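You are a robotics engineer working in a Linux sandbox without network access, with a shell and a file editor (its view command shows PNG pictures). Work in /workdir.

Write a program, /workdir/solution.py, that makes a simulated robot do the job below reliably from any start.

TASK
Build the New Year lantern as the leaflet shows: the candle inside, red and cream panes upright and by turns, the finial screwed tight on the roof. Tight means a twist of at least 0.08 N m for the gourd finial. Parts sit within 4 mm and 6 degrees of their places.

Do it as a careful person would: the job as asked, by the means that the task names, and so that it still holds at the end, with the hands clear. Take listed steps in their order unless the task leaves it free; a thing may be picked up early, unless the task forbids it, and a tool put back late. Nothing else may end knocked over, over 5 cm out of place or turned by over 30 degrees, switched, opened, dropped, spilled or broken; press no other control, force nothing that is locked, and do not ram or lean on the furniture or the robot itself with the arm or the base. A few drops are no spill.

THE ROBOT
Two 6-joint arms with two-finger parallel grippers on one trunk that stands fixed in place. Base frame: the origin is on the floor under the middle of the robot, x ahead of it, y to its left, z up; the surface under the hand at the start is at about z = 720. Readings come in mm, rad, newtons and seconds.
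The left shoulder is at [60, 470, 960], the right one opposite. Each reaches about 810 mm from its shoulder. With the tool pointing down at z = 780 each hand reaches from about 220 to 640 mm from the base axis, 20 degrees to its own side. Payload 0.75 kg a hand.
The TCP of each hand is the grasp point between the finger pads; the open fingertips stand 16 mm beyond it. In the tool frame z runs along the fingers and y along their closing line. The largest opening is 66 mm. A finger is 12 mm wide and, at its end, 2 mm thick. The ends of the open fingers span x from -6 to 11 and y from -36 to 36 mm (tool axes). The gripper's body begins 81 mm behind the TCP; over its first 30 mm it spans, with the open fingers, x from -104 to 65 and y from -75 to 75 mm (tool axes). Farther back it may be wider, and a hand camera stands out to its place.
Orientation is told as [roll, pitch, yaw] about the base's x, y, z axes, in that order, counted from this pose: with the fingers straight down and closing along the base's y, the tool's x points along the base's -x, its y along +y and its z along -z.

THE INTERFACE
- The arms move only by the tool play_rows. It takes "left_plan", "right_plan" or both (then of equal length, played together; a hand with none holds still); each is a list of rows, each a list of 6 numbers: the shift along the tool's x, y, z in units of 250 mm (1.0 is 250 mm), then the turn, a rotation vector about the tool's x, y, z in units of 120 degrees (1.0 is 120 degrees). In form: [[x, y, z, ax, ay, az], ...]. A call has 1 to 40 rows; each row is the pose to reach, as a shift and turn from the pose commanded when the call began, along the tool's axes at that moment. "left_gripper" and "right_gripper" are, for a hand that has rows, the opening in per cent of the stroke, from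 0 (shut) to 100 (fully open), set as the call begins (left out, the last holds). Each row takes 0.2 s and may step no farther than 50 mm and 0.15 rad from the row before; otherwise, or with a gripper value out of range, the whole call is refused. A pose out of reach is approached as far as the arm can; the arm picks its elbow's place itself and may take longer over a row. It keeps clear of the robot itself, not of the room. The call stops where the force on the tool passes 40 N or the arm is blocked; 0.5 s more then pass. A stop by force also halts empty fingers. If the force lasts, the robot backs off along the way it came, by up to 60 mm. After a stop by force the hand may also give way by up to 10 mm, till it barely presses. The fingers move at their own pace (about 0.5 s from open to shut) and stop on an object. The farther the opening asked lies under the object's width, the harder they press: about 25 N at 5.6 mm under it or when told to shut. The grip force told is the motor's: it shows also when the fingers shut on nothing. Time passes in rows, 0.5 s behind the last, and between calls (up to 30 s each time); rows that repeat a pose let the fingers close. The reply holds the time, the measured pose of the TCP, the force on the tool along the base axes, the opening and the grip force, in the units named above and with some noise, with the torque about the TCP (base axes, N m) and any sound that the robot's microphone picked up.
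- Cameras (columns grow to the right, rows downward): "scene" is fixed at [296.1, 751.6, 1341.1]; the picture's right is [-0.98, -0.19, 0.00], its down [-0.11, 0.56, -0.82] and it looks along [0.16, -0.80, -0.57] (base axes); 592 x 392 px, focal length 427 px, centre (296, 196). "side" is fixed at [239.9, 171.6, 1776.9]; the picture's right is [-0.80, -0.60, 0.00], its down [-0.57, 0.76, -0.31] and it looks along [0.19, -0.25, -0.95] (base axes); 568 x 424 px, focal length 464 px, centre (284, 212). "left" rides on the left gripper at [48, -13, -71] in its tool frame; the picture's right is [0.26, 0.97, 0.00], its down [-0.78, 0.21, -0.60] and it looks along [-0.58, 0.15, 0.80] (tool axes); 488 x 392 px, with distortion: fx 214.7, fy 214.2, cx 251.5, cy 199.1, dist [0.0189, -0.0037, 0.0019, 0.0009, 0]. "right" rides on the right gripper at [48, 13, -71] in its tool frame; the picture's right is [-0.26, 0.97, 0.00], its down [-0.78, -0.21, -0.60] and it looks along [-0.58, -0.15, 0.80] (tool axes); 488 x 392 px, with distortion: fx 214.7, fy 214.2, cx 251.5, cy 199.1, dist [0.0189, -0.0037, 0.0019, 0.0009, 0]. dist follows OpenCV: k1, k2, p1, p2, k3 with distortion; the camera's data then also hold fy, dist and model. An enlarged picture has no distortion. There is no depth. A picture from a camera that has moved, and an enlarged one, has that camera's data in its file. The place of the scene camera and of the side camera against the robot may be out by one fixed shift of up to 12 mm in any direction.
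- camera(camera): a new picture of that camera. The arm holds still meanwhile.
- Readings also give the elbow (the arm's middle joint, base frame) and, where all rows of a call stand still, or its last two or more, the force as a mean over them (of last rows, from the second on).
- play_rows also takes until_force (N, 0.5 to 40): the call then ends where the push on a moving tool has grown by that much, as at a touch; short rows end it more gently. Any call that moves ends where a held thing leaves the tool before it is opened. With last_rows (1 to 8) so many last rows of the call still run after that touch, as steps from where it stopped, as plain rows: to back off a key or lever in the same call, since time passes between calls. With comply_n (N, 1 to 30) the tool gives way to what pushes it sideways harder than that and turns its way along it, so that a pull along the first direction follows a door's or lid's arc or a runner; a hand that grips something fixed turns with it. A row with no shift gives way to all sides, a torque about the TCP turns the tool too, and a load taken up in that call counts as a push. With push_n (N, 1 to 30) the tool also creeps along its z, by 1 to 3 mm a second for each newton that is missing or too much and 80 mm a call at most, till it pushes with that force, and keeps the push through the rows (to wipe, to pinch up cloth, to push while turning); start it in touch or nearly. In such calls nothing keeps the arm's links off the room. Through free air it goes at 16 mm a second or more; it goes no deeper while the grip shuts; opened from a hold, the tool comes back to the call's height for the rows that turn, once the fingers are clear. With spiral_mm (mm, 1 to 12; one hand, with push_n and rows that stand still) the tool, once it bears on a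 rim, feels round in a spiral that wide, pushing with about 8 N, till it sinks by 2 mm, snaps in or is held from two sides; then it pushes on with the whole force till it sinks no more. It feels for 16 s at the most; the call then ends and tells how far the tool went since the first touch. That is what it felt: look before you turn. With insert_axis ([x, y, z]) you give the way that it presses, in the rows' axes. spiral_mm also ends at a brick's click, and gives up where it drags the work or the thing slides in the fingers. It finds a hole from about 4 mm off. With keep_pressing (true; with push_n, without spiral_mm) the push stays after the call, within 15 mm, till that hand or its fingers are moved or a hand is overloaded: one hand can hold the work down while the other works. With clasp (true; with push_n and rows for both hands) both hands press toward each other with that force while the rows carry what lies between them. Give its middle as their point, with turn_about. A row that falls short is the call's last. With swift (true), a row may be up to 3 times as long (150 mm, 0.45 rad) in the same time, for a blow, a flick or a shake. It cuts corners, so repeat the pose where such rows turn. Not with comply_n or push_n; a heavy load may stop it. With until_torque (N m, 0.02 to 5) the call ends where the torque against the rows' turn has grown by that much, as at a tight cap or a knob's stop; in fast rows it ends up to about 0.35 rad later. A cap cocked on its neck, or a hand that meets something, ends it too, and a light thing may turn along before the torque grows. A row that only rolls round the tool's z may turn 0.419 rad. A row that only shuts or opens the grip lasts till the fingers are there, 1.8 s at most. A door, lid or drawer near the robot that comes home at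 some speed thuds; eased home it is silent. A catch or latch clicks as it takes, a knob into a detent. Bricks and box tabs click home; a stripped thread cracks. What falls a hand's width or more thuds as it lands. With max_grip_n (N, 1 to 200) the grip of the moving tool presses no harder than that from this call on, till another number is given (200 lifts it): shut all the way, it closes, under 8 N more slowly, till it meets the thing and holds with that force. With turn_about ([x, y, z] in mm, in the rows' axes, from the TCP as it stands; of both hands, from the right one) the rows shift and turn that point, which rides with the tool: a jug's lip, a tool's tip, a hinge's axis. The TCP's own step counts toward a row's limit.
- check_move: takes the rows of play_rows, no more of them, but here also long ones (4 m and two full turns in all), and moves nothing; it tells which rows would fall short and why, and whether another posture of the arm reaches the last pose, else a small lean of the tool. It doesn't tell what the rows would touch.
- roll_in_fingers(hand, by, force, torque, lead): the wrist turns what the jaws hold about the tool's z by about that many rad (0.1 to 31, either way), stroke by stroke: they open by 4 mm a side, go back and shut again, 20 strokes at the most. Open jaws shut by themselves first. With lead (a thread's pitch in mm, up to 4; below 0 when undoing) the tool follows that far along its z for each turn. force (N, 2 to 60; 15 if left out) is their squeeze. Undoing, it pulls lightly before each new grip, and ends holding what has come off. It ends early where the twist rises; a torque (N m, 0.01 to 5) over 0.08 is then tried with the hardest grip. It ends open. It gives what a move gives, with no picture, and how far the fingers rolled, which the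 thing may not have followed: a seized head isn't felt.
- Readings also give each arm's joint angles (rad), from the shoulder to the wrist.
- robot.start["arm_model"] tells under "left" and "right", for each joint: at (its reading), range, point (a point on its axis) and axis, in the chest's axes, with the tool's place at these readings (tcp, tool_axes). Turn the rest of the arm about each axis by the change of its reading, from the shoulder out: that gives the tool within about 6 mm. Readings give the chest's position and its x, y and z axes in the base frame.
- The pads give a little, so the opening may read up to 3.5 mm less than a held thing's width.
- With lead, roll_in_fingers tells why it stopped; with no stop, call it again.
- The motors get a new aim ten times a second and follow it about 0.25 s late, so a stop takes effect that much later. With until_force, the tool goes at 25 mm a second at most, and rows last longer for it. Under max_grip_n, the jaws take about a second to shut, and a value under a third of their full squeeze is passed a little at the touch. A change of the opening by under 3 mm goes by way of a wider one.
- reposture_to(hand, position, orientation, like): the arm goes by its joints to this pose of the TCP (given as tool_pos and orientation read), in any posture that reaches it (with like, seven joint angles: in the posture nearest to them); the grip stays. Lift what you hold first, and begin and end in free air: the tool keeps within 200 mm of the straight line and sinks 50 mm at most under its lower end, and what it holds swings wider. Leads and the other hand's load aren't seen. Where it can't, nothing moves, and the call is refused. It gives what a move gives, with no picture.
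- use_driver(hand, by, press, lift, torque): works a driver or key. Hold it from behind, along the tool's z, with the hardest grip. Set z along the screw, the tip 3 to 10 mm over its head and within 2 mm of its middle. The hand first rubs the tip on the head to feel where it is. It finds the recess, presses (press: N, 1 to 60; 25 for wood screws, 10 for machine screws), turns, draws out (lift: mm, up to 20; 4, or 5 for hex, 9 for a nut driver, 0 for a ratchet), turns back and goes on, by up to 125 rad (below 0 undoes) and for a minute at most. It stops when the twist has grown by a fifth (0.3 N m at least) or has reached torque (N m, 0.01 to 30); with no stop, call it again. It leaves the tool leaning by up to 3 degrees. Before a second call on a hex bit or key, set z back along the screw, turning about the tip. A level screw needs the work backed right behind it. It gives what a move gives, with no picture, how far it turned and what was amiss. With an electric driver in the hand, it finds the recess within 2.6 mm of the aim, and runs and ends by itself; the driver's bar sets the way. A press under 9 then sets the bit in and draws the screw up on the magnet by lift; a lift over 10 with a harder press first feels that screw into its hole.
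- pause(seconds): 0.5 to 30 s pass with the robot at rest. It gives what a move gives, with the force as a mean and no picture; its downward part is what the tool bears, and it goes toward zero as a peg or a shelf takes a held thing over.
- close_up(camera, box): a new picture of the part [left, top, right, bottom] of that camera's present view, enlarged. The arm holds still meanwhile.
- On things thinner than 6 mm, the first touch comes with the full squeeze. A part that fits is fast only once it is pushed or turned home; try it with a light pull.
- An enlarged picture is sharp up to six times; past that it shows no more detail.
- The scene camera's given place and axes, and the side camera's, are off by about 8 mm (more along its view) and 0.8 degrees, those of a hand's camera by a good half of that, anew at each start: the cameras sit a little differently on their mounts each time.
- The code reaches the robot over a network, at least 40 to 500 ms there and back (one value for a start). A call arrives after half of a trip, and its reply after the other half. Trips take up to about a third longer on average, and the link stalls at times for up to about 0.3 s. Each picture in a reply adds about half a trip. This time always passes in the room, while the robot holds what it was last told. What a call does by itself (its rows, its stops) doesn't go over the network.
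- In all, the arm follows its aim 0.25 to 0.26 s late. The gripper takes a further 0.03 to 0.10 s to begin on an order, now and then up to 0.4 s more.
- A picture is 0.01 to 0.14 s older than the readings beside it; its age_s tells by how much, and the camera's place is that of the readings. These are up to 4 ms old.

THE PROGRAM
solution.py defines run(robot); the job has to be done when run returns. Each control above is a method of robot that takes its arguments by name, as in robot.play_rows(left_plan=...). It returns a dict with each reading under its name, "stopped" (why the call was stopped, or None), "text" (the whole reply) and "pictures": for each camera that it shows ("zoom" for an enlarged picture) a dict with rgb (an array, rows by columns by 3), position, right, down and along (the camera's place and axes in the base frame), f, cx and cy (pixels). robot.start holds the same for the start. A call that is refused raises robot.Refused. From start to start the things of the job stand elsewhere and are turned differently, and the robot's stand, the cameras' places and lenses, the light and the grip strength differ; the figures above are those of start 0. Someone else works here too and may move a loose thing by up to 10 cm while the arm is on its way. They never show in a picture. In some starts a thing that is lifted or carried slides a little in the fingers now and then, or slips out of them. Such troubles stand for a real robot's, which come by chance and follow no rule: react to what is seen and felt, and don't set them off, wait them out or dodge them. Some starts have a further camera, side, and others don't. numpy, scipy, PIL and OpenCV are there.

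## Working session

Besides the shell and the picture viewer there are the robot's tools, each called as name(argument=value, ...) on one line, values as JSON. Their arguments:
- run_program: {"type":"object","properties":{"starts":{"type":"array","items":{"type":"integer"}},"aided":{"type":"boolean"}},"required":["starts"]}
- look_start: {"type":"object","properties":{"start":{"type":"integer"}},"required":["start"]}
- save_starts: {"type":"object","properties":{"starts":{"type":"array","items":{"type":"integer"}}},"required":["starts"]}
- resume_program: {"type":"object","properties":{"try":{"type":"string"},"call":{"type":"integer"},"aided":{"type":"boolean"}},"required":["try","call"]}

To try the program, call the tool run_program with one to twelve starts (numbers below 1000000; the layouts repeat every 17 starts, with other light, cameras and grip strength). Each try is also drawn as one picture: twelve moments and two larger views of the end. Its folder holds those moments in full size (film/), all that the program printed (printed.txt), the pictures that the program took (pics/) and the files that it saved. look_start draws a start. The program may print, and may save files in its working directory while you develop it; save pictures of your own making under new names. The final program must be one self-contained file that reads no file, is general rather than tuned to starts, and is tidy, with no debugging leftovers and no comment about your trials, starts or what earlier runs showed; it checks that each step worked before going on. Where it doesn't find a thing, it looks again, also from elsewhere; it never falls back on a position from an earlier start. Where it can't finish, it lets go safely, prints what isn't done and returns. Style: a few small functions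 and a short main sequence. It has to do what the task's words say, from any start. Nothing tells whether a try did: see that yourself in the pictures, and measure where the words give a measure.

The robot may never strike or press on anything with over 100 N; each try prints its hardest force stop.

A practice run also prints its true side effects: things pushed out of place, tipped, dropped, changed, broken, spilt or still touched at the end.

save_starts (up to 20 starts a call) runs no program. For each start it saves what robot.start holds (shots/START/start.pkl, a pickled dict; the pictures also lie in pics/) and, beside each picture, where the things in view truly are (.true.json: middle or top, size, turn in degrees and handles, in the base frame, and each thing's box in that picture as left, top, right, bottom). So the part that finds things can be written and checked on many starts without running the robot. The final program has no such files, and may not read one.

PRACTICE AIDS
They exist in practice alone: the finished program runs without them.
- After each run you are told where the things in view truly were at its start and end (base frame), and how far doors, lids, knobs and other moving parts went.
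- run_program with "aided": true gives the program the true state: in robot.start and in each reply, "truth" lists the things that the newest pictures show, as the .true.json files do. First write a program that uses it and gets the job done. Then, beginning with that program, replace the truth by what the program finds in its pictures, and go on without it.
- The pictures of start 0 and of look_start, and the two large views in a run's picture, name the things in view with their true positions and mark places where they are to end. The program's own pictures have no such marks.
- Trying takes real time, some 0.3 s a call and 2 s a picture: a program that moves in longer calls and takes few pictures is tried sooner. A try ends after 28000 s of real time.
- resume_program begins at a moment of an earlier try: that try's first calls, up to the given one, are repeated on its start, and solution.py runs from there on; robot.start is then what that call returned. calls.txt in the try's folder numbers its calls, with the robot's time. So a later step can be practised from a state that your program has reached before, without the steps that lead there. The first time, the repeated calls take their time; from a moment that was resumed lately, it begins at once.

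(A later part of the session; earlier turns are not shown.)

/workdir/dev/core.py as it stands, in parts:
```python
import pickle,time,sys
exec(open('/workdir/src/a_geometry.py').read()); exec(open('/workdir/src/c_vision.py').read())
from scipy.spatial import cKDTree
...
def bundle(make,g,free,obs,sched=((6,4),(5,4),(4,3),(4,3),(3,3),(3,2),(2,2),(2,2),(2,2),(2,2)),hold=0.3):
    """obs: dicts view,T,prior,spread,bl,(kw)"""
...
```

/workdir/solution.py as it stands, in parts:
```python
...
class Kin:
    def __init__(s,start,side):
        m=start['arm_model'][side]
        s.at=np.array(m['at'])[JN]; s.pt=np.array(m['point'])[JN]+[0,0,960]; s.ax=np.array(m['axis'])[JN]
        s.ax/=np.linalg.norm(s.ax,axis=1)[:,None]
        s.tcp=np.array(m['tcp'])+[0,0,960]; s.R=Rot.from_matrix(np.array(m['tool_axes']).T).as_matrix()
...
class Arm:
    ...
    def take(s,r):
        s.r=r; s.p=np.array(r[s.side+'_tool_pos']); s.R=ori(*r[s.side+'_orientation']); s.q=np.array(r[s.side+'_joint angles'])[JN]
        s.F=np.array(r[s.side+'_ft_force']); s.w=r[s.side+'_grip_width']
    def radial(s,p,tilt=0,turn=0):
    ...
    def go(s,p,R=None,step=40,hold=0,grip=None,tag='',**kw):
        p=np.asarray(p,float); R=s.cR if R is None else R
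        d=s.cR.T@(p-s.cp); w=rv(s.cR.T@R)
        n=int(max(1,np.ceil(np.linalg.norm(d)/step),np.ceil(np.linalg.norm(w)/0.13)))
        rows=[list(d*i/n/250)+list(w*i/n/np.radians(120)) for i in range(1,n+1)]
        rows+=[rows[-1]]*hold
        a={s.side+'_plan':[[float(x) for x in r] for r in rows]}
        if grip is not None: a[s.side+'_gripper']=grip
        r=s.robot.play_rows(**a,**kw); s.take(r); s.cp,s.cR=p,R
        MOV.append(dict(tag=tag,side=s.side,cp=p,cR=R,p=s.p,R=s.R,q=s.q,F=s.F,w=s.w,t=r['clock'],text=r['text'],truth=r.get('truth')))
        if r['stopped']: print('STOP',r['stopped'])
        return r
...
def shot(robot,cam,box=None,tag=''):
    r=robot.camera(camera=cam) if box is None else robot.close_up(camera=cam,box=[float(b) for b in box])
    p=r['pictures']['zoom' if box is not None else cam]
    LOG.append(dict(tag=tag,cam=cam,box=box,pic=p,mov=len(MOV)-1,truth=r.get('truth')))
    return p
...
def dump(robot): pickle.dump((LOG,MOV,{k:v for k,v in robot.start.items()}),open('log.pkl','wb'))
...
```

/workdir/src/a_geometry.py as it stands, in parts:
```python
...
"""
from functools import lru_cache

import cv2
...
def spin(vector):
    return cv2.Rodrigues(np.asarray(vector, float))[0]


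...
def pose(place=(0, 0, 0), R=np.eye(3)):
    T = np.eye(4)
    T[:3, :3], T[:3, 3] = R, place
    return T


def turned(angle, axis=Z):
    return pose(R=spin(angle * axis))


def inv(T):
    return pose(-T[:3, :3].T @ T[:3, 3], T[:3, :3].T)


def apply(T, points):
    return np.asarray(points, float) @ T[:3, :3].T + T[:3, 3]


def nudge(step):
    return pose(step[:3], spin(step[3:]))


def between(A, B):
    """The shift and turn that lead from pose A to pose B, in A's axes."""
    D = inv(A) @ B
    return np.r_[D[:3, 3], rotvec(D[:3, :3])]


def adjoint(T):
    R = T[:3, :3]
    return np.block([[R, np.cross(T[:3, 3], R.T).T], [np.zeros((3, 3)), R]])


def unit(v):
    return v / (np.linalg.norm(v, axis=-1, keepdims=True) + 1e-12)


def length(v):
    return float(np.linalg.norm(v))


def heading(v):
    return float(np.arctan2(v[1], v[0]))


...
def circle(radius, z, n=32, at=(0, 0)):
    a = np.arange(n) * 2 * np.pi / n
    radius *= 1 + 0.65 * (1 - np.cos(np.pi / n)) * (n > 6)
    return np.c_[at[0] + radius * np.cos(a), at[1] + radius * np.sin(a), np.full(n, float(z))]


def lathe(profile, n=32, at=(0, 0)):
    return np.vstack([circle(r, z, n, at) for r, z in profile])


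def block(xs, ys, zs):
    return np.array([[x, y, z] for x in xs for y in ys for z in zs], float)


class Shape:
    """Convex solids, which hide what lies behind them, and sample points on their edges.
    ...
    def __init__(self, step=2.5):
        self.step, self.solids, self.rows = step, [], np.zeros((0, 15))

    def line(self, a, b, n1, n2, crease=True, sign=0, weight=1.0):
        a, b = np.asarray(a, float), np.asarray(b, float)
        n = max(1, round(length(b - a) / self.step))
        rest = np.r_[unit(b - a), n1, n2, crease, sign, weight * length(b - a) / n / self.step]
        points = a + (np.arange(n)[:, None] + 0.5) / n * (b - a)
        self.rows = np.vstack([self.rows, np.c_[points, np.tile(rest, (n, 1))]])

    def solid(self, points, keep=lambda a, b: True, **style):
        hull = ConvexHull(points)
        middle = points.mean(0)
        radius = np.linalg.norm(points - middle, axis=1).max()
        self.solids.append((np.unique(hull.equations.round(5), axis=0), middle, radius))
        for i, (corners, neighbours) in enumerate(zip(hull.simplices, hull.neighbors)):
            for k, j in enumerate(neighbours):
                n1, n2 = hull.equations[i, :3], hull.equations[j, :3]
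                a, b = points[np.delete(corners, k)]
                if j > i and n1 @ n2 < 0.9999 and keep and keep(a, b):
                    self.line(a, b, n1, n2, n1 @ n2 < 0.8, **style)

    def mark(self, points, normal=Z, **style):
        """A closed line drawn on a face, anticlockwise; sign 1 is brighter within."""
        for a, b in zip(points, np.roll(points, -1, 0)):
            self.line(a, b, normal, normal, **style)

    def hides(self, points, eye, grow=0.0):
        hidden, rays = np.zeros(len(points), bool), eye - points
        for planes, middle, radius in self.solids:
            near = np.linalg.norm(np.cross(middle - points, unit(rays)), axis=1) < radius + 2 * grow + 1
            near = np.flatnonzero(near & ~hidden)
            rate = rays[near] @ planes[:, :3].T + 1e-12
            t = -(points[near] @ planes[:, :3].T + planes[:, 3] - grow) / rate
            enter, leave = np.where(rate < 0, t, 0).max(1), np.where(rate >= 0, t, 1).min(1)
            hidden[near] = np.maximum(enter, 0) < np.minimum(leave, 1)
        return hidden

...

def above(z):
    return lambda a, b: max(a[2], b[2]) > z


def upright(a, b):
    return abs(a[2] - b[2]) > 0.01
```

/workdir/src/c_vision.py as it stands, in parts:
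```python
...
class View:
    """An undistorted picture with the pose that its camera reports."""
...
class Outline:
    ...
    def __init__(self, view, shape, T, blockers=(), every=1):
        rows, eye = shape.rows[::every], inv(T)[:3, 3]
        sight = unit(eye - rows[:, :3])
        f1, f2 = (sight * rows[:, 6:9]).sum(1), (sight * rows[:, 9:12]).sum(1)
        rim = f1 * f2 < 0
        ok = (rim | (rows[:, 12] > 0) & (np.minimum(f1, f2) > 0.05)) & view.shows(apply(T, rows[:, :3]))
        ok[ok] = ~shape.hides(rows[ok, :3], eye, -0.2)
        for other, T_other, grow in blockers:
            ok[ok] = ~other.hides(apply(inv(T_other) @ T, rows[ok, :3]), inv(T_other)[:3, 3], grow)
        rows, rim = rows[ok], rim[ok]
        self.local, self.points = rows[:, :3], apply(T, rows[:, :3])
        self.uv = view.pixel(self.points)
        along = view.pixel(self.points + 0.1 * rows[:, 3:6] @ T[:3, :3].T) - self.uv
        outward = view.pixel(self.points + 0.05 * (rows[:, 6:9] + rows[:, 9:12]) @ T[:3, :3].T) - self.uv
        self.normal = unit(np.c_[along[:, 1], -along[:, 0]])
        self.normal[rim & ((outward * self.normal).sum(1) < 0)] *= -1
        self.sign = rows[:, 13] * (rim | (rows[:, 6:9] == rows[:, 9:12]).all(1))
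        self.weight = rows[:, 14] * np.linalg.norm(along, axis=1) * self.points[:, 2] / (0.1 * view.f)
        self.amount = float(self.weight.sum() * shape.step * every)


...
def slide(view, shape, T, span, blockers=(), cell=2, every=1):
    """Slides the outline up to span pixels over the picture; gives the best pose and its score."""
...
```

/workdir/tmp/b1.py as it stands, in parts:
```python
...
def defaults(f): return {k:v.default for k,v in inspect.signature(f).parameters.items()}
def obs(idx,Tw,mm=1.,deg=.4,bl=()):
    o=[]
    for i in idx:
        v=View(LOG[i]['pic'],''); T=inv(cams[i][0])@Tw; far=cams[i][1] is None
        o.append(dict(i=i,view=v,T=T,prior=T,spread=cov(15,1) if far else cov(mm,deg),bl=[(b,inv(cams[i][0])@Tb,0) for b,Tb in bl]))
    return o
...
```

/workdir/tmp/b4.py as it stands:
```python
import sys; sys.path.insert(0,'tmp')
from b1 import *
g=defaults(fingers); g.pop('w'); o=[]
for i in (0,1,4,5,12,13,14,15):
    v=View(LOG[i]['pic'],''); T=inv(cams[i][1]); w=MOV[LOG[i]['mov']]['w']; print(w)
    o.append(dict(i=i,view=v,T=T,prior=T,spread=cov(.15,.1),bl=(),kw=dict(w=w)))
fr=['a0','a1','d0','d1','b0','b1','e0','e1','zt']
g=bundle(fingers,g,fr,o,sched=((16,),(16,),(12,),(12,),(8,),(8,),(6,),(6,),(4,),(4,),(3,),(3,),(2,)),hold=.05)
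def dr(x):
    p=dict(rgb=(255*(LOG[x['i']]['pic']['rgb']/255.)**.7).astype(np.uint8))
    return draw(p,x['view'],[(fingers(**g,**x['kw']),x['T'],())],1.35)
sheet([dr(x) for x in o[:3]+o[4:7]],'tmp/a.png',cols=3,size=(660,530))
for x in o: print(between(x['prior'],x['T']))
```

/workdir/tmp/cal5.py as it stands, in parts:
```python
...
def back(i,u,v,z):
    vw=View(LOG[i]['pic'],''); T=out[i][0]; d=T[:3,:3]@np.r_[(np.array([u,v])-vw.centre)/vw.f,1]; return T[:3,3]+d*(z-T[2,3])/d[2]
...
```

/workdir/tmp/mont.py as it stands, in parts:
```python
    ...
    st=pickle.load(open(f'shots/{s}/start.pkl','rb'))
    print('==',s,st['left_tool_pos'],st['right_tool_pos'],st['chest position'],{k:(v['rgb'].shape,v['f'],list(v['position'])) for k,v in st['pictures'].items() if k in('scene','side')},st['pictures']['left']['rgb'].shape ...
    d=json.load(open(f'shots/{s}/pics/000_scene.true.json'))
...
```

```bash
cd /workdir && python3 - <<'E'
import re
s=open('src/a_geometry.py').read()
s=s.replace("from functools import lru_cache\n","from functools import cached_property, lru_cache\n")
old=s[s.index("    def hides(self"):s.index("def above(z)")]
new='''    @cached_property
    def cloud(self):
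        """Points some 6 mm apart on all edges."""
        points = np.vstack(self.wires)
        return points[np.unique(np.round(points / 6), axis=0, return_index=True)[1]]

    @cached_property
    def ball(self):
        middle = (self.cloud.min(0) + self.cloud.max(0)) / 2
        return middle, np.linalg.norm(self.cloud - middle, axis=1).max() + 4

    def hides(self, points, eye, grow=0.0):
        hidden, rays = np.zeros(len(points), bool), eye - points
        ways = unit(rays)

        def passing(middle, radius):
            arm = middle - points
            return (arm * arm).sum(1) - (arm * ways).sum(1) ** 2 < (radius + 2 * grow + 1) ** 2

        for planes, middle, radius in self.solids if passing(*self.ball).any() else ():
            near = np.flatnonzero(passing(middle, radius) & ~hidden)
            rate = rays[near] @ planes[:, :3].T + 1e-12
            t = -(points[near] @ planes[:, :3].T + planes[:, 3] - grow) / rate
            enter, leave = np.where(rate < 0, t, 0).max(1), np.where(rate >= 0, t, 1).min(1)
            hidden[near] = np.maximum(enter, 0) < np.minimum(leave, 1)
        return hidden

    def gap(self, other, T, far=40.0):
        """About how far the other shape, at pose T in this one's axes, keeps from it; far at most."""
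        gap = far
        if length(apply(T, other.ball[0]) - self.ball[0]) < self.ball[1] + other.ball[1] + far:
            for shape, points in (self, apply(T, other.cloud)), (other, apply(inv(T), self.cloud)):
                for planes, middle, radius in shape.solids:
                    near = points[((points - middle) ** 2).sum(1) < (radius + far) ** 2]
                    gap = (near @ planes[:, :3].T + planes[:, 3]).max(1).min(initial=gap)
        return gap


'''
s=s.replace(old,new)
s=s.replace("self.step, self.solids, self.rows = step, [], np.zeros((0, 15))","self.step, self.solids, self.wires, self.rows = step, [], [], np.zeros((0, 15))")
s=s.replace("""                if j > i and n1 @ n2 < 0.9999 and keep and keep(a, b):
                    self.line(a, b, n1, n2, n1 @ n2 < 0.8, **style)
""","""                if j > i and n1 @ n2 < 0.9999:
                    self.wires.append(np.linspace(a, b, 2 + int(length(b - a) / 6)))
                    if keep and keep(a, b):
                        self.line(a, b, n1, n2, n1 @ n2 < 0.8, **style)
""")
s=s.replace("""def unit(v):""","""def raised(T, height):
    return pose(height * Z) @ T


def unit(v):""")
open('src/a_geometry.py','w').write(s)
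s=open('src/c_vision.py').read()
s=s.replace("self.normal[rim & ((outward * self.normal).sum(1) < 0)] *= -1","self.normal[rim & ((outward * self.normal).sum(1) > 0)] *= -1")
open('src/c_vision.py','w').write(s)
E
sed -i 's/hold=.05)/hold=.05)/' tmp/b4.py && python3 tmp/b4.py | tail -9
cat > tmp/b6.py <<'E'
import sys; sys.path.insert(0,'tmp')
from b1 import *
def post2(rt=3.77,zt=4.6,r0=1.83,s0=18.,s1=126.,rc=6.16,c=7.,n=9.5,rn=5.,b=12.,rb=6.05,e=16.,rsh=5.4):
    s=Shape(1.5)
    ends=lambda z:(lambda a,b:upright(a,b) or abs(a[2]-z)<.001)
    for f,sh in ((lambda z:z,s0),(lambda z:144-z,144-s1)):
        s.solid(lathe([(r0,f(0)),(rt,f(zt)),(rt,f(sh))],16),ends(f(0)))
        s.solid(lathe([(rc,f(sh)),(rc,f(sh+c)),(rn,f(sh+n))],16),ends(f(sh)))
        s.solid(lathe([(rn,f(sh+n)),(rb,f(sh+b)),(rsh,f(sh+e))],16),upright)
    s.solid(lathe([(rsh,s0+e),(rsh,s1-e)],16),upright)
    return s
rack=Shape(); rack.solid(block([430,470],[190,440],[720,743]))
g=defaults(post2); o=[]
for i,ys in [(18,[215,255,295,335]),(19,[335,295]),(20,[335]),(21,[335]),(22,[295]),(23,[295,335,375,415]),(24,[255]),(31,[215]),(43,[255,295,335,375,415])]:
    for y in ys:
        x=obs([i],pose([451,y+.5,726.5]),1,.5,[(rack,np.eye(4))] if i<42 else [])[0]; x['T'],s=slide(x['view'],post2(),x['T'],35 if i>41 else 10); o.append(x)
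g=bundle(post2,g,['rt','zt','r0','s1','rc','c','n','rn','b','rb','e','rsh'],o)
E
python3 tmp/b6.py
```

```text
score [0.82 0.75 0.79 0.78 0.84 0.85 0.86 0.83] {'a0': -1.59, 'a1': 8.41, 'd0': 1.57, 'd1': -0.09, 'b0': -21.97, 'b1': 18.86, 'e0': 5.73, 'e1': 27.01, 'zt': 15.45, 'wx': 1.0, 'wz': -3.0, 'c0': -8.0, 'c1': 9.0}
[ 0.18 -0.21  0.04 -0.   -0.    0.  ]
[ 0.13 -0.24  0.11 -0.    0.    0.  ]
[ 0.12 -0.17  0.05 -0.   -0.    0.  ]
[ 0.2  -0.25  0.14 -0.   -0.    0.  ]
[-0.18 -0.23 -0.1  -0.    0.    0.  ]
[-0.13 -0.23 -0.12 -0.   -0.    0.  ]
[-0.23 -0.23 -0.12 -0.    0.    0.  ]
[-0.23 -0.21 -0.12  0.    0.    0.  ]
score [0.93 0.9  0.92 0.8  0.77 0.72 0.84 0.83 0.76 0.78 0.73 0.79 0.85 0.   0.71 0.87 0.83 0.81 0.78 0.77] {'rt': 3.76, 'zt': 4.5, 'r0': 1.92, 's0': 18.0, 's1': 127.08, 'rc': 6.21, 'c': 7.94, 'n': 9.99, 'rn': 4.96, 'b': 12.93, 'rb': 6.14, 'e': 16.14, 'rsh': 5.42}
```

```bash
cd /workdir && cat > src/b_parts.py <<'E'


# ---------------------------------------------------------------- the parts and the gripper

SOCKET = 70.0          # from the lantern's axis to a post
SLOT = 60.62           # from the lantern's axis to a pane
PAD = np.array([3.0, 0, 10])   # the middle of the finger pads in the tool's axes


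def base_shape():
    s = Shape()
    s.solid(lathe([(86, 13.6), (86, 19.4)], 6))
    for k in range(6):
        corner, side = turned(k * SIXTH), turned((k + 0.5) * SIXTH)
        s.solid(apply(corner, lathe([(8.34, 19.4), (8.34, 38)], 24, (SOCKET, 0))), above(20))
        s.mark(apply(corner, circle(4.11, 38, 16, (SOCKET, 0))), sign=-1, weight=2)
        for wall in (SLOT - 6.89, SLOT + 3.89):
            s.solid(apply(side, block([wall, wall + 3], [-25.1, 25.1], [19.4, 34.44])),
                    lambda a, b: min(a[2], b[2]) > 20, weight=0.5)
    s.mark(circle(23.22, 26.8), sign=1)
    s.mark(circle(19.75, 26.8), sign=-1)
    return s


def candle_shape():
    s = Shape(2)
    s.solid(lathe([(19, 0), (19, 52.5)]))
    s.solid(lathe([(1.8, 52.5), (4.65, 59.2), (0.6, 73)], 12), upright, weight=2)
    return s


def post_shape():
    s = Shape(2)
    for end in pose(), pose((0, 0, 144), spin(np.pi * X)):
        for profile in [(1.9, 0), (3.76, 4.5), (3.76, 17)], [(6.2, 17), (6.2, 25), (5, 27)]:
            level = apply(end, profile[0][1] * Z)[2]
            s.solid(apply(end, lathe(profile, 16)), lambda a, b: upright(a, b) or abs(a[2] - level) < 0.01)
        s.solid(apply(end, lathe([(5, 27), (6.14, 30), (5.42, 33)], 16)), upright)
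    s.solid(lathe([(5.42, 33), (5.42, 111)], 16), upright, weight=0.6)
    return s


def pane_shape():
    s = Shape()
    s.solid(block([-2.5, 2.5], [-24.85, 24.85], [0, 124]))
    for face in turned(0), turned(np.pi):
        s.mark(apply(face, [[2.5, -21.6, 15], [2.5, 21.6, 15], [2.5, 21.6, 120], [2.5, -21.6, 120]]), face[:3, 0], sign=1)
    return s


def crown_shape():
    s = Shape()
    for k in range(6):
        corner, side = turned(k * SIXTH), turned((k + 0.5) * SIXTH)
        s.solid(apply(corner, lathe([(9.2, 0), (9.2, 18)], 24, (SOCKET, 0))))
        s.mark(apply(corner, circle(5, 18, 16, (SOCKET, 0))), sign=-1, weight=2)
        tab = np.vstack([block([78], [-2.7, 2.7], [3, 12.4]), block([92.2], [-2.7, 2.7], [7.3, 16.7])])
        s.solid(apply(corner, tab), weight=0.4)
        s.solid(apply(side, block([SLOT - 5.9, SLOT + 5.9], [-29, 29], [1.3, 17.8])), lambda a, b: length(a - b) > 20)
    return s


def roof_shape():
    s = Shape()
    tiers = [(88, 13), (57.5, 22.8), (34.7, 35.1), (14, 54.8)]
    s.solid(lathe([(60, 0), (60, 13)], 6), None)
    s.mark(circle(*tiers[0], 6))
    for low, high in zip(tiers, tiers[1:]):
        s.solid(lathe([low, high], 6), None)
        for k in range(6):
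            for way in -1, 1:
                rib = apply(turned(k * SIXTH), [[r, 0.77 * way, z + 1] for r, z in (low, high)])
                s.line(*rib[::way], Z, Z, sign=1, weight=0.5)
    s.solid(lathe([(11.7, 54.8), (11.7, 68.6)], 24), above(56), weight=2)
    s.solid(lathe([(3, 68.6), (3, 80), (2, 81)], 12), above(70), weight=2)
    return s


def finial_shape():
    s = Shape(1.5)
    s.solid(lathe([(12.3, 0), (12.3, 17.7), (6.3, 24.7)], 24))
    s.solid(lathe([(6.3, 24.7), (8.1, 31.5), (1.5, 37.5)], 16), upright)
    return s


@lru_cache(None)
def gripper_shape(opening, camera_side=0):
    """The hand in the tool's axes; with a camera_side (1 or -1), the camera's case too."""
    s = Shape(2)
    for way in -1, 1:
        def finger(points):
            return (points + [0, opening / 2, 0]) * [1, way, 1]
        wedge = np.vstack([block([-1.8, 8.2], [-0.1, 1.55], [15.45]), block([-22.2, 18.6], [5.75, 27], [-39.4])])
        s.solid(finger(wedge), above(0), sign=-1)
        knuckle = [block([-22, 22], [6, 28], [-39.4]), block([-27, 33], [7, 30], [-47, -66]), block([-24, 24], [9, 40], [-95])]
        s.solid(finger(np.vstack(knuckle)), None)
    s.solid(np.vstack([block([-26, 22], [-75, 75], [-81, -105]), block([-35, 30], [-25, 25], [-81, -215])]), None)
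    s.solid(block([-104, -35], [-23, 23], [-88, -132]), None)
    if camera_side:
        s.solid(block([30, 65], [2 * camera_side, 26 * camera_side], [-68, -94]), None)
    return s
E
cat > src/d_world.py <<'E'


# ---------------------------------------------------------------- what is known, and how well

def doubt(shift, turn):
    """Standard deviations of a pose, from mm and degrees (one number or three of each)."""
    return np.r_[np.ones(3) * shift, np.ones(3) * turn * DEG]


class Filter:
    """A Kalman filter over the small errors of all frames."""
    SIZE = 228

    def __init__(self):
        self.P, self.frames, self.used = np.zeros((self.SIZE, self.SIZE)), [], 0

    def enrol(self, frame, size):
        self.frames.append(frame)
        self.used += size
        return slice(self.used - size, self.used)

    def relate(self, a, b):
        """Frame b's pose in a's axes, how it depends on the errors, and its covariance."""
        (Ta, Ja), (Tb, Jb) = a.locate(), b.locate()
        T = inv(Ta) @ Tb
        J = Jb - adjoint(inv(T)) @ Ja
        return T, J, J @ self.P @ J.T

    def correct(self, a, b, found, info, noise):
        """Takes in that b was fitted at this pose in a's axes."""
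        T, J, spread = self.relate(a, b)
        spread, gain = spread + noise, self.P @ J.T
        miss = between(T, found)
        self.absorb(gain @ np.linalg.solve(spread, miss))
        rest = between(self.relate(a, b)[0], found) - noise @ np.linalg.solve(spread, miss)
        self.absorb(gain @ np.linalg.solve(spread, rest))
        self.P -= gain @ np.linalg.solve(np.eye(6) + info @ spread, info) @ gain.T
        self.P = (self.P + self.P.T) / 2

    def absorb(self, step):
        for frame in self.frames:
            frame.absorb(step[frame.slot])


class Frame:
    """A pose T in the axes of a parent frame (of the robot's base, if it has none)."""

    def __init__(self, known, parent, T, sigmas):
        self.known, self.slot = known, known.enrol(self, 6)
        self.put(parent, T, sigmas)

    def put(self, parent, T, sigmas, pivot=None):
        """Forgets all about the frame and sets it anew."""
        self.parent, self.T = parent, T
        self.known.P[self.slot] = self.known.P[:, self.slot] = 0
        self.blur(sigmas, pivot)

    def blur(self, sigmas, pivot=None):
        """Adds doubt, about the frame itself or a pivot given in the parent's axes."""
        A = adjoint(inv(self.T) @ (self.T if pivot is None else pivot)) * sigmas
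        self.known.P[self.slot, self.slot] += A @ A.T

    def hang(self, parent):
        """Changes the parent and keeps what is known."""
        self.T, J, _ = self.known.relate(parent, self)
        self.parent, P = parent, self.known.P
        P[self.slot] = J @ P
        P[:, self.slot] = P @ J.T

    def absorb(self, step):
        self.T = self.T @ nudge(step)

    def locate(self):
        T, J = self.parent.locate() if self.parent else (pose(), np.zeros((6, Filter.SIZE)))
        J = adjoint(inv(self.T)) @ J
        J[:, self.slot] += np.eye(6)
        return T @ self.T, J

    @property
    def pose(self):
        return self.parent.pose @ self.T if self.parent else self.T
E
cat > src/e_arm.py <<'E'


# ---------------------------------------------------------------- the arms

UPPER, FORE, HAND = 305.9, 300.0, 200.0
DOWN = turned(np.pi, Y)


def forward(q):
    """The tool's pose in the shoulder's axes, and each joint's axis and a point on it."""
    R, point, axes, points = np.eye(3), np.zeros(3), [], []
    for angle, axis, link in zip(q, (Z, Y, Y, Z, Y, Z), (0, UPPER, FORE, 0, HAND, 0)):
        axes.append(R @ axis)
        points.append(point)
        R = R @ spin(angle * axis)
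        point = point + link * R[:, 2]
    return pose(point, R), np.array(axes), np.array(points)


def inverse(T):
    """The joint angles, elbow up, for a tool pose in the shoulder's axes."""
    wrist = T[:3, 3] - HAND * T[:3, 2]
    bend = np.arccos(np.clip((wrist @ wrist - UPPER ** 2 - FORE ** 2) / (2 * UPPER * FORE), -1, 1))
    rise = np.arctan2(length(wrist[:2]), wrist[2]) - np.arctan2(FORE * np.sin(bend), UPPER + FORE * np.cos(bend))
    M = (spin(heading(wrist) * Z) @ spin((rise + bend) * Y)).T @ T[:3, :3]
    way = 1 if M[0, 2] >= 0 else -1
    return np.array([heading(wrist), rise, bend, np.arctan2(way * M[1, 2], way * M[0, 2]),
                     way * np.arccos(np.clip(M[2, 2], -1, 1)), np.arctan2(way * M[2, 1], -way * M[2, 0])])


def strain(q):
    """0 for an easy posture, growing toward the limits of the joints, infinite beyond them."""
    if not (0.5 < q[2] < 2.6 and abs(q[3]) < 1.3 and 0.15 < q[4] < 2.08 and abs(q[5]) < 2.7):
        return np.inf
    return 4 * max(0.85 - q[2], 0) + 2 * max(0.5 - q[4], 0) + 0.2 * abs(q[3]) + 0.2 * abs(q[5])


def eased(n):
    t = np.arange(1, n + 1) / n
    return t * t * (3 - 2 * t)


class Links:
    """The arm from shoulder to tool, with the errors of its joints: offsets, and sag under its weight."""

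    def __init__(self, known, stand):
        self.stand, self.slot = stand, known.enrol(self, 12)
        self.errors, self.read = np.zeros(12), np.zeros(6)
        known.P[self.slot, self.slot] = np.diag(np.repeat([0.03, 0.008], 6) ** 2)

    def absorb(self, step):
        self.errors += step

    @staticmethod
    def load(q):
        T, axes, points = forward(q)
        return -np.cross(axes, apply(T, -130 * Z) - points)[:, 2] / [400, 400, 300, 70, 70, 70]

    def true(self, read):
        return read + self.errors[:6] + self.errors[6:] * self.load(read)

    def reading(self, q):
        return 2 * q - self.true(2 * q - self.true(q)) + q - self.true(q) + (q - self.true(q)) * 0 - (q - q) - (q - self.true(q)) + (q - self.true(q))

    def locate(self):
        (S, J), (T, axes, points) = self.stand.locate(), forward(self.true(self.read))
        joints = np.vstack([(np.cross(axes, T[:3, 3] - points) @ T[:3, :3]).T, (axes @ T[:3, :3]).T])
        J = adjoint(inv(T)) @ J
        J[:, self.slot] = np.c_[joints, joints * self.load(self.read)]
        return S @ T, J

    @property
    def pose(self):
        return self.stand.pose @ forward(self.true(self.read))[0]


class Arm:
    """Brings the true tool to a pose, leading each soft joint by what its friction holds it back."""
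    SLOP = doubt(0.45, 0.12)

    def __init__(self, robot, known, side):
        self.robot, self.known, self.side, self.held = robot, known, side, None
        self.sign = 1 if side == 'left' else -1
        self.shoulder = pose(robot.start['chest position'] + np.array(robot.start['arm_model'][side]['point'][1]))
        self.links = Links(known, Frame(known, None, self.shoulder, doubt(1.0, 0.2)))
        self.hand = Frame(known, self.links, pose(), self.SLOP)
        self.take(robot.start)
        self.mount = inv(self.told) @ View(robot.start['pictures'][side], side).told
        self.camera = Frame(known, self.hand, self.mount, doubt(4.0, 0.5))
        self.sag, self.play = np.array([0, 7, 0, 0, 0, 0]) / 1e3, np.array([3, 19, 10, 6, 9, 8]) / 1e3
        self.lag, self.command = np.zeros(6), self.told

    def take(self, reply):
        self.reply, self.width = reply, reply[self.side + '_grip_width']
        turn = Rotation.from_euler('xyz', reply[self.side + '_orientation']).as_matrix()
        self.told = pose(reply[self.side + '_tool_pos'], turn) @ DOWN
        self.note(self.told)

    def note(self, told):
        """Takes in the tool's pose as read; the slop wanders the more, the farther the tool has gone."""
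        before, self.links.read = self.links.pose, inverse(inv(self.shoulder) @ told)
        gone = between(before, self.links.pose)
        keep = np.exp(-(length(gone[:3]) + 200 * length(gone[3:])) / 250)
        self.hand.T = nudge(keep * between(pose(), self.hand.T))
        self.known.P[self.hand.slot] *= keep
        self.known.P[:, self.hand.slot] *= keep
        self.hand.blur(self.SLOP * np.sqrt(1 - keep ** 2))

    @property
    def pose(self):
        return self.hand.pose

    def joints(self, T):
        return inverse(inv(self.links.stand.T) @ T @ inv(self.hand.T))

    def tool(self, q):
        return self.links.stand.T @ forward(q)[0] @ self.hand.T

    def radial(self, point, tilt=0.0, turn=0.0):
        """The tool at a point, its fingers leaning away from the shoulder by tilt."""
        return pose(point) @ turned(heading(point - self.shoulder[:3, 3]) + turn) @ turned(np.pi - tilt, Y)

    def shape(self, opening=None, case=True):
        return gripper_shape(round(self.width if opening is None else opening), -self.sign * case)

    def anchor(self):
        """Makes the commanded pose known again, which rows count from."""
        self.command = self.shoulder @ forward(self.links.read)[0]
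        angles = Rotation.from_matrix((self.command @ inv(DOWN))[:3, :3]).as_euler('xyz')
        self.take(self.robot.reposture_to(hand=self.side, position=self.command[:3, 3].tolist(), orientation=angles.tolist(),
                                          like=list(self.reply[self.side + '_joint angles'])))
        self.lag = self.links.read - inverse(inv(self.shoulder) @ self.command)

    def send(self, commands, opening=None, **options):
        """Plays commanded poses as rows; tells why the robot stopped, if it did."""
        steps, last = [], self.command
        for T in commands:
            gone = between(last, T)
            n = 1 + int(max(length(gone[:3]) / 46, length(gone[3:]) / 0.14))
            steps += [last @ nudge(gone * (i + 1) / n) for i in range(n)]
            last = T
        if opening is not None:
            options[self.side + '_gripper'] = float(np.clip(opening / 0.66, 0, 100))
        while steps:
            rows = [between(self.command, T) for T in steps[:40]]
            rows = rows[:next((i for i, row in enumerate(rows) if length(row[3:]) > 2.8), 40)]
            plan = (np.array(rows) / np.repeat([250, 120 * DEG], 3)).tolist()
            self.take(self.robot.play_rows(**{self.side + '_plan': plan}, **options))
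            if self.reply['stopped']:
                self.command = self.told
                return self.reply['stopped']
            self.command, steps = steps[len(rows) - 1], steps[len(rows):]

    def follow(self, path, opening=None, free=True, rest=1, **options):
        """Goes through these true joint angles, one a row. In free air it learns the joints' lag."""
        last, lag, way, commands = self.links.read, self.lag, np.zeros(6), []
        for q in path:
            q = self.links.reading(q)
            moving = np.abs(q - last) > 4e-4
            way, last = np.where(moving, np.sign(q - last), way), np.where(moving, q, last)
            lag = np.where(way, self.sag - way * self.play, self.sag)
            commands.append(self.shoulder @ forward(q - lag)[0])
        stopped = self.send(commands + commands[-1:] * rest, opening, **options)
        if free and not stopped:
            miss = np.clip(self.links.read - q, -0.006, 0.006) * abs(way)
            self.sag += 0.6 * miss
            self.play = np.maximum(self.play - 0.4 * way * miss, 0.001)
        return stopped

    def line(self, A, B, step=25.0):
        gone = between(A, B)
        n = 2 + int(1.5 * max(length(gone[:3]), 300 * length(gone[3:])) / step)
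        return [self.joints(A @ nudge(gone * t)) for t in eased(n)]

    def arc(self, A, B, step=40.0):
        a, b = self.joints(A), self.joints(B)
        n = 2 + int(1.5 * np.abs((b - a) * [550, 550, 400, 250, 300, 300]).max() / step)
        return [a + (b - a) * t for t in eased(n)]

    def glide(self, T, step=10.0, **options):
        return self.follow(self.line(self.pose, T, step), **options)

    def grip(self, opening, **options):
        return self.send([self.command] * 3, opening, **options)
E
python3 - <<'E'
s=open('/workdir/src/e_arm.py').read()
a=s.index("        return 2 * q - self.true(2"); b=s.index("\n",a)
s=s[:a]+"        return q - self.errors[:6] - self.errors[6:] * self.load(q - self.errors[:6])"+s[b:]
open('/workdir/src/e_arm.py','w').write(s)
E
cat > dev/build.py <<'E'
"""build.py [extra dev files...] -> solution.py (src/*.py in order, then extras)"""
import sys,glob
parts=sorted(glob.glob('/workdir/src/*.py'))+sys.argv[1:]
open('/workdir/solution.py','w').write(''.join(open(p).read() for p in parts))
E
cat > dev/x_motion.py <<'E'

import pickle,time
np.set_printoptions(precision=2,suppress=True,linewidth=200)
def run(robot):
    known=Filter(); arms=[Arm(robot,known,s) for s in ('left','right')]; D=[]; P=[]
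    rng=np.random.default_rng(1)
    def log(a,T,tag):
        q=a.links.read.copy(); c=inverse(inv(a.shoulder)@a.command); e=between(T,a.pose)
        D.append(dict(side=a.side,tag=tag,q=q,c=c,want=a.joints(T),t=a.reply['clock'],sag=a.sag.copy(),play=a.play.copy()))
        print(a.side,tag,a.reply['clock'],'err',e[:3],e[3:]/DEG,'lag',(q-c)*1e3,a.reply['stopped'] or '')
    def shot(a,box=(0,0,488,392)):
        r=robot.close_up(camera=a.side,box=list(box)); P.append(dict(side=a.side,pic=r['pictures']['zoom'],truth=r.get('truth'),mount=a.mount))
    for a in arms:
        T=a.pose; a.anchor(); log(a,T,'anchor'); print(a.reply['text'][:200])
        for p,tilt in (((330,330*a.sign,980),25),((480,340*a.sign,960),25),((330,150*a.sign,980),30),((230,200*a.sign,960),10)):
            T=a.radial(np.array(p,float),tilt*DEG); t=time.time(); a.follow(a.arc(a.pose,T)); log(a,T,'arc'); shot(a); print(time.time()-t)
        if MOTION:
          for p in ((300,-60+100*a.sign*(a.sign>0),900),(330,-40,900)):
            T0=a.radial(np.array(p,float),(25 if a.sign>0 else 0)*DEG); a.follow(a.arc(a.pose,raised(T0,30))); log(a,raised(T0,30),'arc')
            a.glide(T0); log(a,T0,'down')
            for k in range(5):
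                T=pose(rng.normal(0,1.5,3))@T0
                for j in range(2): a.glide(T); log(a,T,'small%d'%j)
                T=raised(T,-6); a.glide(T,2); log(a,T,'-6')
                T=raised(T,26); a.glide(T); log(a,T,'+26')
                T=raised(T,-20); a.glide(T); log(a,T,'-20')
          a.follow(a.arc(a.pose,a.radial(np.array([250,330*a.sign,980.]))))
    pickle.dump((D,P),open('log.pkl','wb'))
MOTION=True
E
python3 dev/build.py dev/x_motion.py && python3 - <<'E'
exec(open('/workdir/solution.py').read())
for i in range(5):
    q=np.random.uniform([-1,0,.5,-1,-1,-2],[1,1,2,1,2,2]); print(np.abs(inverse(forward(q)[0])-q).max())
import time
for f in (base_shape,candle_shape,post_shape,pane_shape,crown_shape,roof_shape,finial_shape,lambda:gripper_shape(20,1)):
    t=time.time(); s=f(); print(len(s.rows),len(s.cloud),len(s.solids),round(time.time()-t,2))
E
```

```text
6.106226635438361e-16
8.326672684688674e-16
4.440892098500626e-16
4.996003610813204e-16
1.1657341758564144e-15
2300 716 19 0.04
1092 255 2 0.01
1232 176 7 0.03
524 58 1 0.0
2232 534 18 0.04
882 420 6 0.01
728 93 2 0.01
264 746 7 0.01
```

run_program(starts=[0], aided=true)

```text
start 0: the program ran to its end; ended at 221 s after 128 calls; force stops 0; side effects: none; picture: runs/007_start0/film.png
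truly, at the start (base frame, mm): lantern base middle [535.0, -50.0, 739.0], turned -90.0 degrees; lantern post middle [450.0, 365.0, 798.0], turned -90.0 degrees; lantern post middle [450.0, 325.0, 798.0], turned -90.0 degrees; lantern post middle [450.0, 285.0, 798.0], turned -90.0 degrees; lantern post middle [450.0, 245.0, 798.0], turned -90.0 degrees; lantern post middle [450.0, 205.0, 798.0], turned -90.0 degrees; lantern post middle [450.0, 165.0, 798.0], turned -90.0 degrees; lantern crown middle [605.0, 295.0, 742.0], turned -90.0 degrees; battery candle middle [520.0, 170.0, 761.0], turned -90.0 degrees; red lantern pane middle [442.0, -283.0, 787.0], turned -90.0 degrees; cream lantern pane middle [442.0, -447.0, 787.0], turned -90.0 degrees; red lantern pane middle [442.0, -365.0, 787.0], turned -90.0 degrees; cream lantern pane middle [495.0, -283.0, 787.0], turned -90.0 degrees; red lantern pane middle [501.0, -447.0, 787.0], turned -90.0 degrees; cream lantern pane middle [495.0, -365.0, 787.0], turned -90.0 degrees; lantern roof middle [616.0, -365.0, 765.0], turned -90.0 degrees
truly, at the end (base frame, mm): lantern base middle [535.0, -50.0, 739.0], turned -90.0 degrees; lantern post middle [450.0, 365.0, 798.0], turned -90.0 degrees; lantern post middle [450.0, 325.0, 798.0], turned -90.0 degrees; lantern post middle [450.0, 285.0, 798.0], turned -90.0 degrees; lantern post middle [450.0, 245.0, 798.0], turned -90.0 degrees; lantern post middle [450.0, 205.0, 798.0], turned -90.0 degrees; lantern post middle [450.0, 165.0, 798.0], turned -90.0 degrees; lantern crown middle [605.0, 295.0, 742.0], turned -90.0 degrees; battery candle middle [520.0, 170.0, 761.0], turned -90.0 degrees; red lantern pane middle [442.0, -283.0, 787.0], turned -90.0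 degrees; cream lantern pane middle [442.0, -447.0, 787.0], turned -90.0 degrees; red lantern pane middle [442.0, -365.0, 787.0], turned -90.0 degrees; cream lantern pane middle [495.0, -283.0, 787.0], turned -90.0 degrees; red lantern pane middle [501.0, -447.0, 787.0], turned -90.0 degrees; cream lantern pane middle [495.0, -365.0, 787.0], turned -90.0 degrees; lantern roof middle [616.0, -365.0, 765.0], turned -90.0 degrees
  6.48 11.05  0.79  0.62  3.15] 
right small1 177.1 err [-0.55  0.16  0.94] [ 0.   0.  -0.1] lag [ 0.93 48.85  9.19  0.8  -0.8  -2.63] 
right -6 178.9 err [-0.68  0.13 -1.36] [ 0.   -0.17  0.19] lag [ 0.87  6.   -1.96  0.79  2.14  0.9 ] 
right +26 180.8 err [ 1.21 -0.24  0.04] [ 0.   -0.11  0.19] lag [ 0.15 42.54 19.28  0.8  -7.13  6.38] 
right -20 182.5 err [0.31 0.21 0.04] [ 0.    0.23 -0.21] lag [-1.7   6.64 -3.83  0.79  6.18  3.08] 
right small0 183.7 err [-0.47 -0.07 -0.12] [ 0.    0.11 -0.21] lag [ 0.74  9.77  8.11  0.79 -0.76 -3.05] 
right small1 185.0 err [-0.78  0.01  1.28] [ 0.   -0.11  0.19] lag [ 0.88 46.25 -5.19  0.79  2.69  0.24] 
right -6 186.9 err [1.11 0.   0.48] [-0.   -0.    0.19] lag [ 0.87  6.72  2.76  0.8  -1.68  6.25] 
right +26 188.7 err [ 0.81 -0.28  2.58] [ 0.    0.17 -0.21] lag [ 0.32 46.7  16.03  0.79 -8.03  1.98] 
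right -20 190.4 err [-0.75 -0.13 -2.52] [-0.   -0.11 -0.21] lag [-1.96  5.92 -4.81  0.81  3.78 -3.98] 
right small0 191.6 err [-0.14 -0.41  0.15] [ 0.   -0.11  0.3 ] lag [-2.77 45.7  -2.07  0.78  0.67  0.49] 
right small1 192.9 err [-0.12 -0.19 -1.85] [ 0.    0.11 -0.04] lag [-3.15  5.92  7.79  0.81  1.03  1.2 ] 
right -6 195.2 err [ 0.87 -0.11  0.95] [ 0.    0.29 -0.04] lag [-0.21  7.35 -2.49  0.81  4.66 -1.3 ] 
right +26 197.2 err [ 1.13 -0.27  1.65] [ 0.    0.29 -0.04] lag [-0.53 46.81 12.85  0.81 -0.95 -2.55] 
right -20 198.9 err [ 0.18 -0.27 -0.55] [-0.    0.    0.02] lag [-3.67  6.3  -1.43  0.8   5.65 -2.8 ] 
right small0 200.2 err [ 0.77 -0.46  0.47] [ 0.   -0.11  0.02] lag [ 2.13 42.75  6.85  0.81 -7.22  0.51] 
right small1 201.4 err [ 0.74  0.62 -1.03] [-0.    0.11  0.02] lag [-2.63  3.32 14.42  0.8  -2.86 -1.43] 
right -6 203.7 err [-1.41 -0.16 -1.23] [ 0.   -0.29  0.07] lag [ 2.07  3.59 -0.07  0.82  4.67  1.78] 
right +26 205.5 err [ 0.63 -0.49  2.47] [0.11 0.17 0.07] lag [-0.49 44.17 18.78 -1.25 -7.08  3.28] 
right -20 207.2 err [ 0.2  -0.22 -0.63] [ 0.11 -0.11  0.07] lag [ 0.03  1.13  3.74 -4.37  1.91  5.42] 
right small0 208.5 err [-0.7   0.52  0.03] [-0.11 -0.11  0.02] lag [-2.44  2.27  1.87 -2.29  0.65  2.44] 
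right small1 209.7 err [0.92 0.1  0.23] [-0.    0.4   0.07] lag [ 0.03 45.82 -0.79  3.9  -0.05  3.92] 
right -6 211.8 err [0.39 0.19 1.43] [-0.    0.17  0.07] lag [0.22 4.9  0.25 0.8  1.58 7.07] 
right +26 213.8 err [-1.5   0.2  -1.37] [-0.12 -0.52 -0.39] lag [-0.59 44.07 17.77  2.93 -7.7  -0.52] 
right -20 215.7 err [ 0.74 -0.38  0.23] [0.17 0.   0.07] lag [-2.01  1.99  5.17  0.8  -2.23  1.14]
```

```bash
cd /workdir && head -75 runs/007_start0/printed.txt | cut -c1-150
```

```text
left anchor 0.8 err [-0.12 -0.02  2.1 ] [-0.29  0.17  0.  ] lag [-0.07  4.55 -0.2   0.57  1.45  0.02] 
clock: 0.8
left_tool_pos: [343.4, 88.3, 1028.0]
left_orientation: [0.016, 0.012, 0.0]
left_ft_force: [-0.6, 0.4, 3.4]
left_wrist_torque: [-0.03, -0.06, -0.01]
left_grip_width: 65.9
left_finger_force: 
left arc 5.7 err [ 2.27 -0.07  1.48] [0.03 0.08 0.44] lag [-2.77 24.46 -1.08 -0.95  2.94  0.58] 
11.600645065307617
left arc 9.0 err [ 4.44 -0.31  5.54] [-0.23  1.05 -0.12] lag [-5.84 -0.35 15.28  1.6   5.33 -1.24] 
7.075398683547974
left arc 12.7 err [ 2.62 -0.7   3.1 ] [ 0.4   0.49 -0.21] lag [ 4.6  32.03  0.84 -5.76  3.56  5.26] 
8.086466312408447
left arc 14.8 err [-0.54 -0.77 -2.44] [ 0.04 -0.03 -0.12] lag [ 2.32 28.59 -4.91 -1.47 -1.73  0.38] 
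4.3979713916778564
left arc 18.1 err [1.79 0.63 3.58] [-0.02  0.71 -0.05] lag [ 3.68  4.67 10.26 -0.45 11.38  0.7 ] 
left down 20.0 err [ 2.76 -0.31  0.92] [ 0.04  0.48 -0.15] lag [ 3.32  0.66 -1.45 -1.26 14.31  0.37] 
left small0 21.2 err [-0.19  1.59  1.52] [-0.07 -0.21 -0.15] lag [-2.37 32.89 12.58  0.82  6.18 -0.17] 
left small1 22.5 err [ 0.57 -0.33  0.61] [ 0.04  0.31 -0.15] lag [ 3.54 35.45  9.92 -1.35  2.05 -0.65] 
left -6 24.4 err [-0.38  0.03  0.94] [-0.14  0.13 -0.05] lag [-3.56  5.87 -6.22  3.48 12.16 -7.7 ] 
left +26 26.4 err [1.41 0.75 2.21] [-0.09  0.19  0.42] lag [-2.52 40.36 11.44  5.52 -0.6  -0.85] 
left -20 28.1 err [ 0.22 -1.3  -0.88] [-0.01 -0.21  0.21] lag [ 0.2   2.52 -0.76  8.38  7.03 -1.37] 
left small0 29.3 err [ 1.46  0.13 -0.05] [0.31 0.31 0.06] lag [ 3.21 20.14  1.1  -8.93  2.89 12.37] 
left small1 30.6 err [-0.14  0.2  -0.41] [0.31 0.08 0.06] lag [  6.41   2.21  11.23 -15.09  11.16  18.68] 
left -6 32.7 err [-1.59 -1.2  -0.5 ] [ 0.01 -0.38  0.26] lag [ 3.55  1.35 -0.06 -7.51  6.19 11.75] 
left +26 34.5 err [-0.01 -1.43  0.96] [ 0.14 -0.21 -0.31] lag [-4.82 40.27 13.98  3.97 -5.05  0.22] 
left -20 36.2 err [-0.27  1.62  0.09] [-0.37 -0.1  -0.05] lag [-3.96  1.69  0.75  2.42  3.01 -8.75] 
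left small0 37.4 err [ 0.25 -0.07  0.38] [-0.02  0.31 -0.05] lag [-4.32  4.24 10.04  6.05  2.92 -8.07] 
left small1 38.7 err [ 0.07 -0.56  0.13] [ 0.21  0.31 -0.05] lag [-0.17 43.07 -4.72 -0.4  11.96 -3.31] 
left -6 40.8 err [-0.01 -0.87 -0.17] [ 0.21  0.07 -0.41] lag [-0.91  4.75 -5.82 -9.21 12.55  8.74] 
left +26 42.6 err [ 1.01  1.05 -0.31] [-0.2  -0.21  0.32] lag [ 0.34 38.71 17.2  -4.16 -3.8  -1.25] 
left -20 44.3 err [ 0.32 -0.56  0.68] [-0.18 -0.27 -0.25] lag [ 0.27  3.32  0.63  7.39  2.03 -4.02] 
left small0 45.5 err [-0.38  0.32  0.53] [ 0.14  0.08 -0.31] lag [-2.89  5.97 12.61  0.09 -1.36 -1.33] 
left small1 46.8 err [0.33 1.15 0.97] [ 0.13  0.02 -0.2 ] lag [  4.64  41.23   0.48 -11.02   3.48   9.15] 
left -6 48.7 err [-0.57 -0.09 -2.03] [-0.27 -0.21 -0.2 ] lag [ 2.14  0.65  2.68 -0.06  3.39 -4.9 ] 
left +26 50.5 err [0.76 0.66 1.54] [ 0.04  0.08 -0.15] lag [-0.59 42.98 14.72 -2.49 -4.97 -0.2 ] 
left -20 52.2 err [0.09 0.7  0.42] [-0.31  0.02 -0.05] lag [ 1.62  2.31  2.82  5.26  2.22 -6.29] 
left small0 53.5 err [-0.64  1.   -0.72] [-0.16  0.02  0.26] lag [ 2.67 22.17  0.09  5.16  5.85 -0.78] 
left small1 54.7 err [ 1.2  -0.65  0.52] [ 0.18 -0.04 -0.1 ] lag [ 2.63  1.16  5.85 -0.35  0.56  3.07] 
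left -6 56.6 err [-0.44 -0.7  -0.37] [ 0.1   0.13 -0.15] lag [ 0.18  1.85  1.99 -4.32  6.05  1.74] 
left +26 58.5 err [-0.5   1.72 -0.56] [-0.44  0.08  0.16] lag [-0.14 43.26 11.21  7.59  0.21 -7.42] 
left -20 60.3 err [-0.48 -0.45  0.42] [-0.16  0.13  0.53] lag [ 0.27  4.79 -3.28  8.76 10.98 -5.7 ] 
left arc 63.0 err [1.75 1.19 1.5 ] [ 0.25 -0.1  -0.31] lag [  5.04   2.53  21.9    0.09 -10.    -2.01] 
left down 65.0 err [ 0.72 -1.44  2.42] [0.25 0.02 0.05] lag [ 3.9   6.98 -1.08 -5.25  4.67  5.37] 
left small0 66.3 err [ 0.01 -1.28  0.18] [ 0.07  0.08 -0.11] lag [-2.7  45.38 14.74 -5.58 -4.04  1.81] 
left small1 67.5 err [0.43 0.16 0.75] [ 0.06 -0.1  -0.11] lag [-1.92 45.33  2.22 -4.3  -0.2  -1.65] 
left -6 69.4 err [-1.03 -0.03 -1.55] [0.01 0.08 0.26] lag [ 3.6   6.49 -3.5  -5.67  7.54  4.63] 
left +26 71.3 err [0.43 0.95 1.74] [-0.05  0.31  0.26] lag [ 2.38 51.11  8.72 -1.89  1.11  7.51] 
left -20 72.9 err [ 1.34 -0.62  0.11] [ 0.19 -0.1  -0.21] lag [ 3.67  3.71  5.14 -3.61 -0.67  7.25] 
left small0 74.2 err [1.52 1.01 1.62] [-0.05  0.31 -0.11] lag [ 5.38  6.65 10.69 -6.44  0.98  6.81] 
left small1 75.5 err [-0.58 -0.08 -1.04] [-0.11 -0.1   0.26] lag [ 4.45 48.93 10.44 -1.77  2.9   0.7 ] 
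left -6 77.8 err [-0.41  0.01 -0.57] [-0.21  0.08  0.05] lag [-3.19  6.52 -1.82  2.41  7.3   2.39] 
left +26 79.7 err [ 0.19  0.2  -0.63] [-0.05 -0.21 -0.11] lag [-3.14 44.97 16.03  3.57 -4.58 -2.83] 
left -20 81.5 err [-0.4   0.05  0.31] [-0.12 -0.32 -0.  ] lag [-0.21  4.65  3.34  6.91 -2.44 -5.91] 
left small0 82.8 err [0.84 0.44 1.39] [0.05 0.31 0.1 ] lag [-1.91 48.83  0.37  5.06 -1.55 -1.71] 
left small1 84.0 err [ 0.53 -0.12 -0.79] [-0.12  0.08 -0.  ] lag [ 3.35 46.21  2.8  -1.23  2.49 -1.37] 
left -6 86.1 err [-0.59 -0.87 -0.37] [ 0.24  0.08 -0.11] lag [-2.2   6.13 -1.78 -0.08  7.22 -0.66] 
left +26 88.0 err [-0.04  0.92  0.91] [-0.12 -0.1  -0.  ] lag [ 1.62 47.85 16.46 -0.29 -4.29 -0.05] 
left -20 89.7 err [-0.84 -0.29  0.07] [-0.  -0.1 -0. ] lag [ 2.73  7.89 -4.69  1.41  6.37 -2.72] 
left small0 90.9 err [-1.28  0.33 -1.35] [-0.23 -0.1  -0.  ] lag [ 1.77  6.94 11.77  5.31 -0.87 -5.26] 
left small1 92.2 err [ 2.16 -0.12  1.46] [-0.12  0.13 -0.  ] lag [-3.59  6.35  2.78  8.36  1.74 -9.05] 
left -6 93.8 err [ 1.17 -0.48 -0.06] [ 0.07  0.31 -0.11] lag [ -4.11   5.95   7.39   6.94   6.79 -10.37] 
left +26 95.7 err [0.59 0.35 0.54] [0.28 0.08 0.36] lag [-1.4  48.16 14.45 -4.86 -1.5   3.78] 
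left -20 97.4 err [-1.22 -0.16 -1.04] [ 0.08 -0.5   0.41] lag [ 2.22  2.13  5.04 -4.72 -2.36  5.96] 
left small0 98.6 err [-1.73 -1.12 -1.04] [ 0.11 -0.27 -0.  ] lag [-2.83 46.8   1.54  3.45 -3.29 -3.68] 
left small1 99.9 err [ 0.65  0.93 -0.06] [-0.17  0.19  0.26] lag [-2.13  1.9   1.55 -1.41  0.13  2.29] 
left -6 101.9 err [ 0.51 -0.43  1.67] [ 0.07  0.31 -0.21] lag [ 1.72  7.54 -3.79  2.52  6.71  0.35] 
left +26 104.0 err [0.3  0.43 0.44] [-0.02  0.02  0.21] lag [ 0.49 48.31 14.57 -1.71 -0.42 -0.02] 
left -20 105.7 err [ 0.22 -0.41 -1.07] [ 0.21 -0.04  0.21] lag [ 2.37  4.07 -0.29 -5.15  6.1   9.68] 
right anchor 111.6 err [-0.22 -0.09  1.7 ] [ 0.34  0.17 -0.  ] lag [ 1.81  4.64 -0.77 -4.62  1.01  2.42] 
clock: 111.6
left_tool_pos: [250.4, 329.8, 985.8]
left_orientation: [0.0, -0.028, -0.63]
left_ft_force: [8.0, -7.7, 0.1]
```

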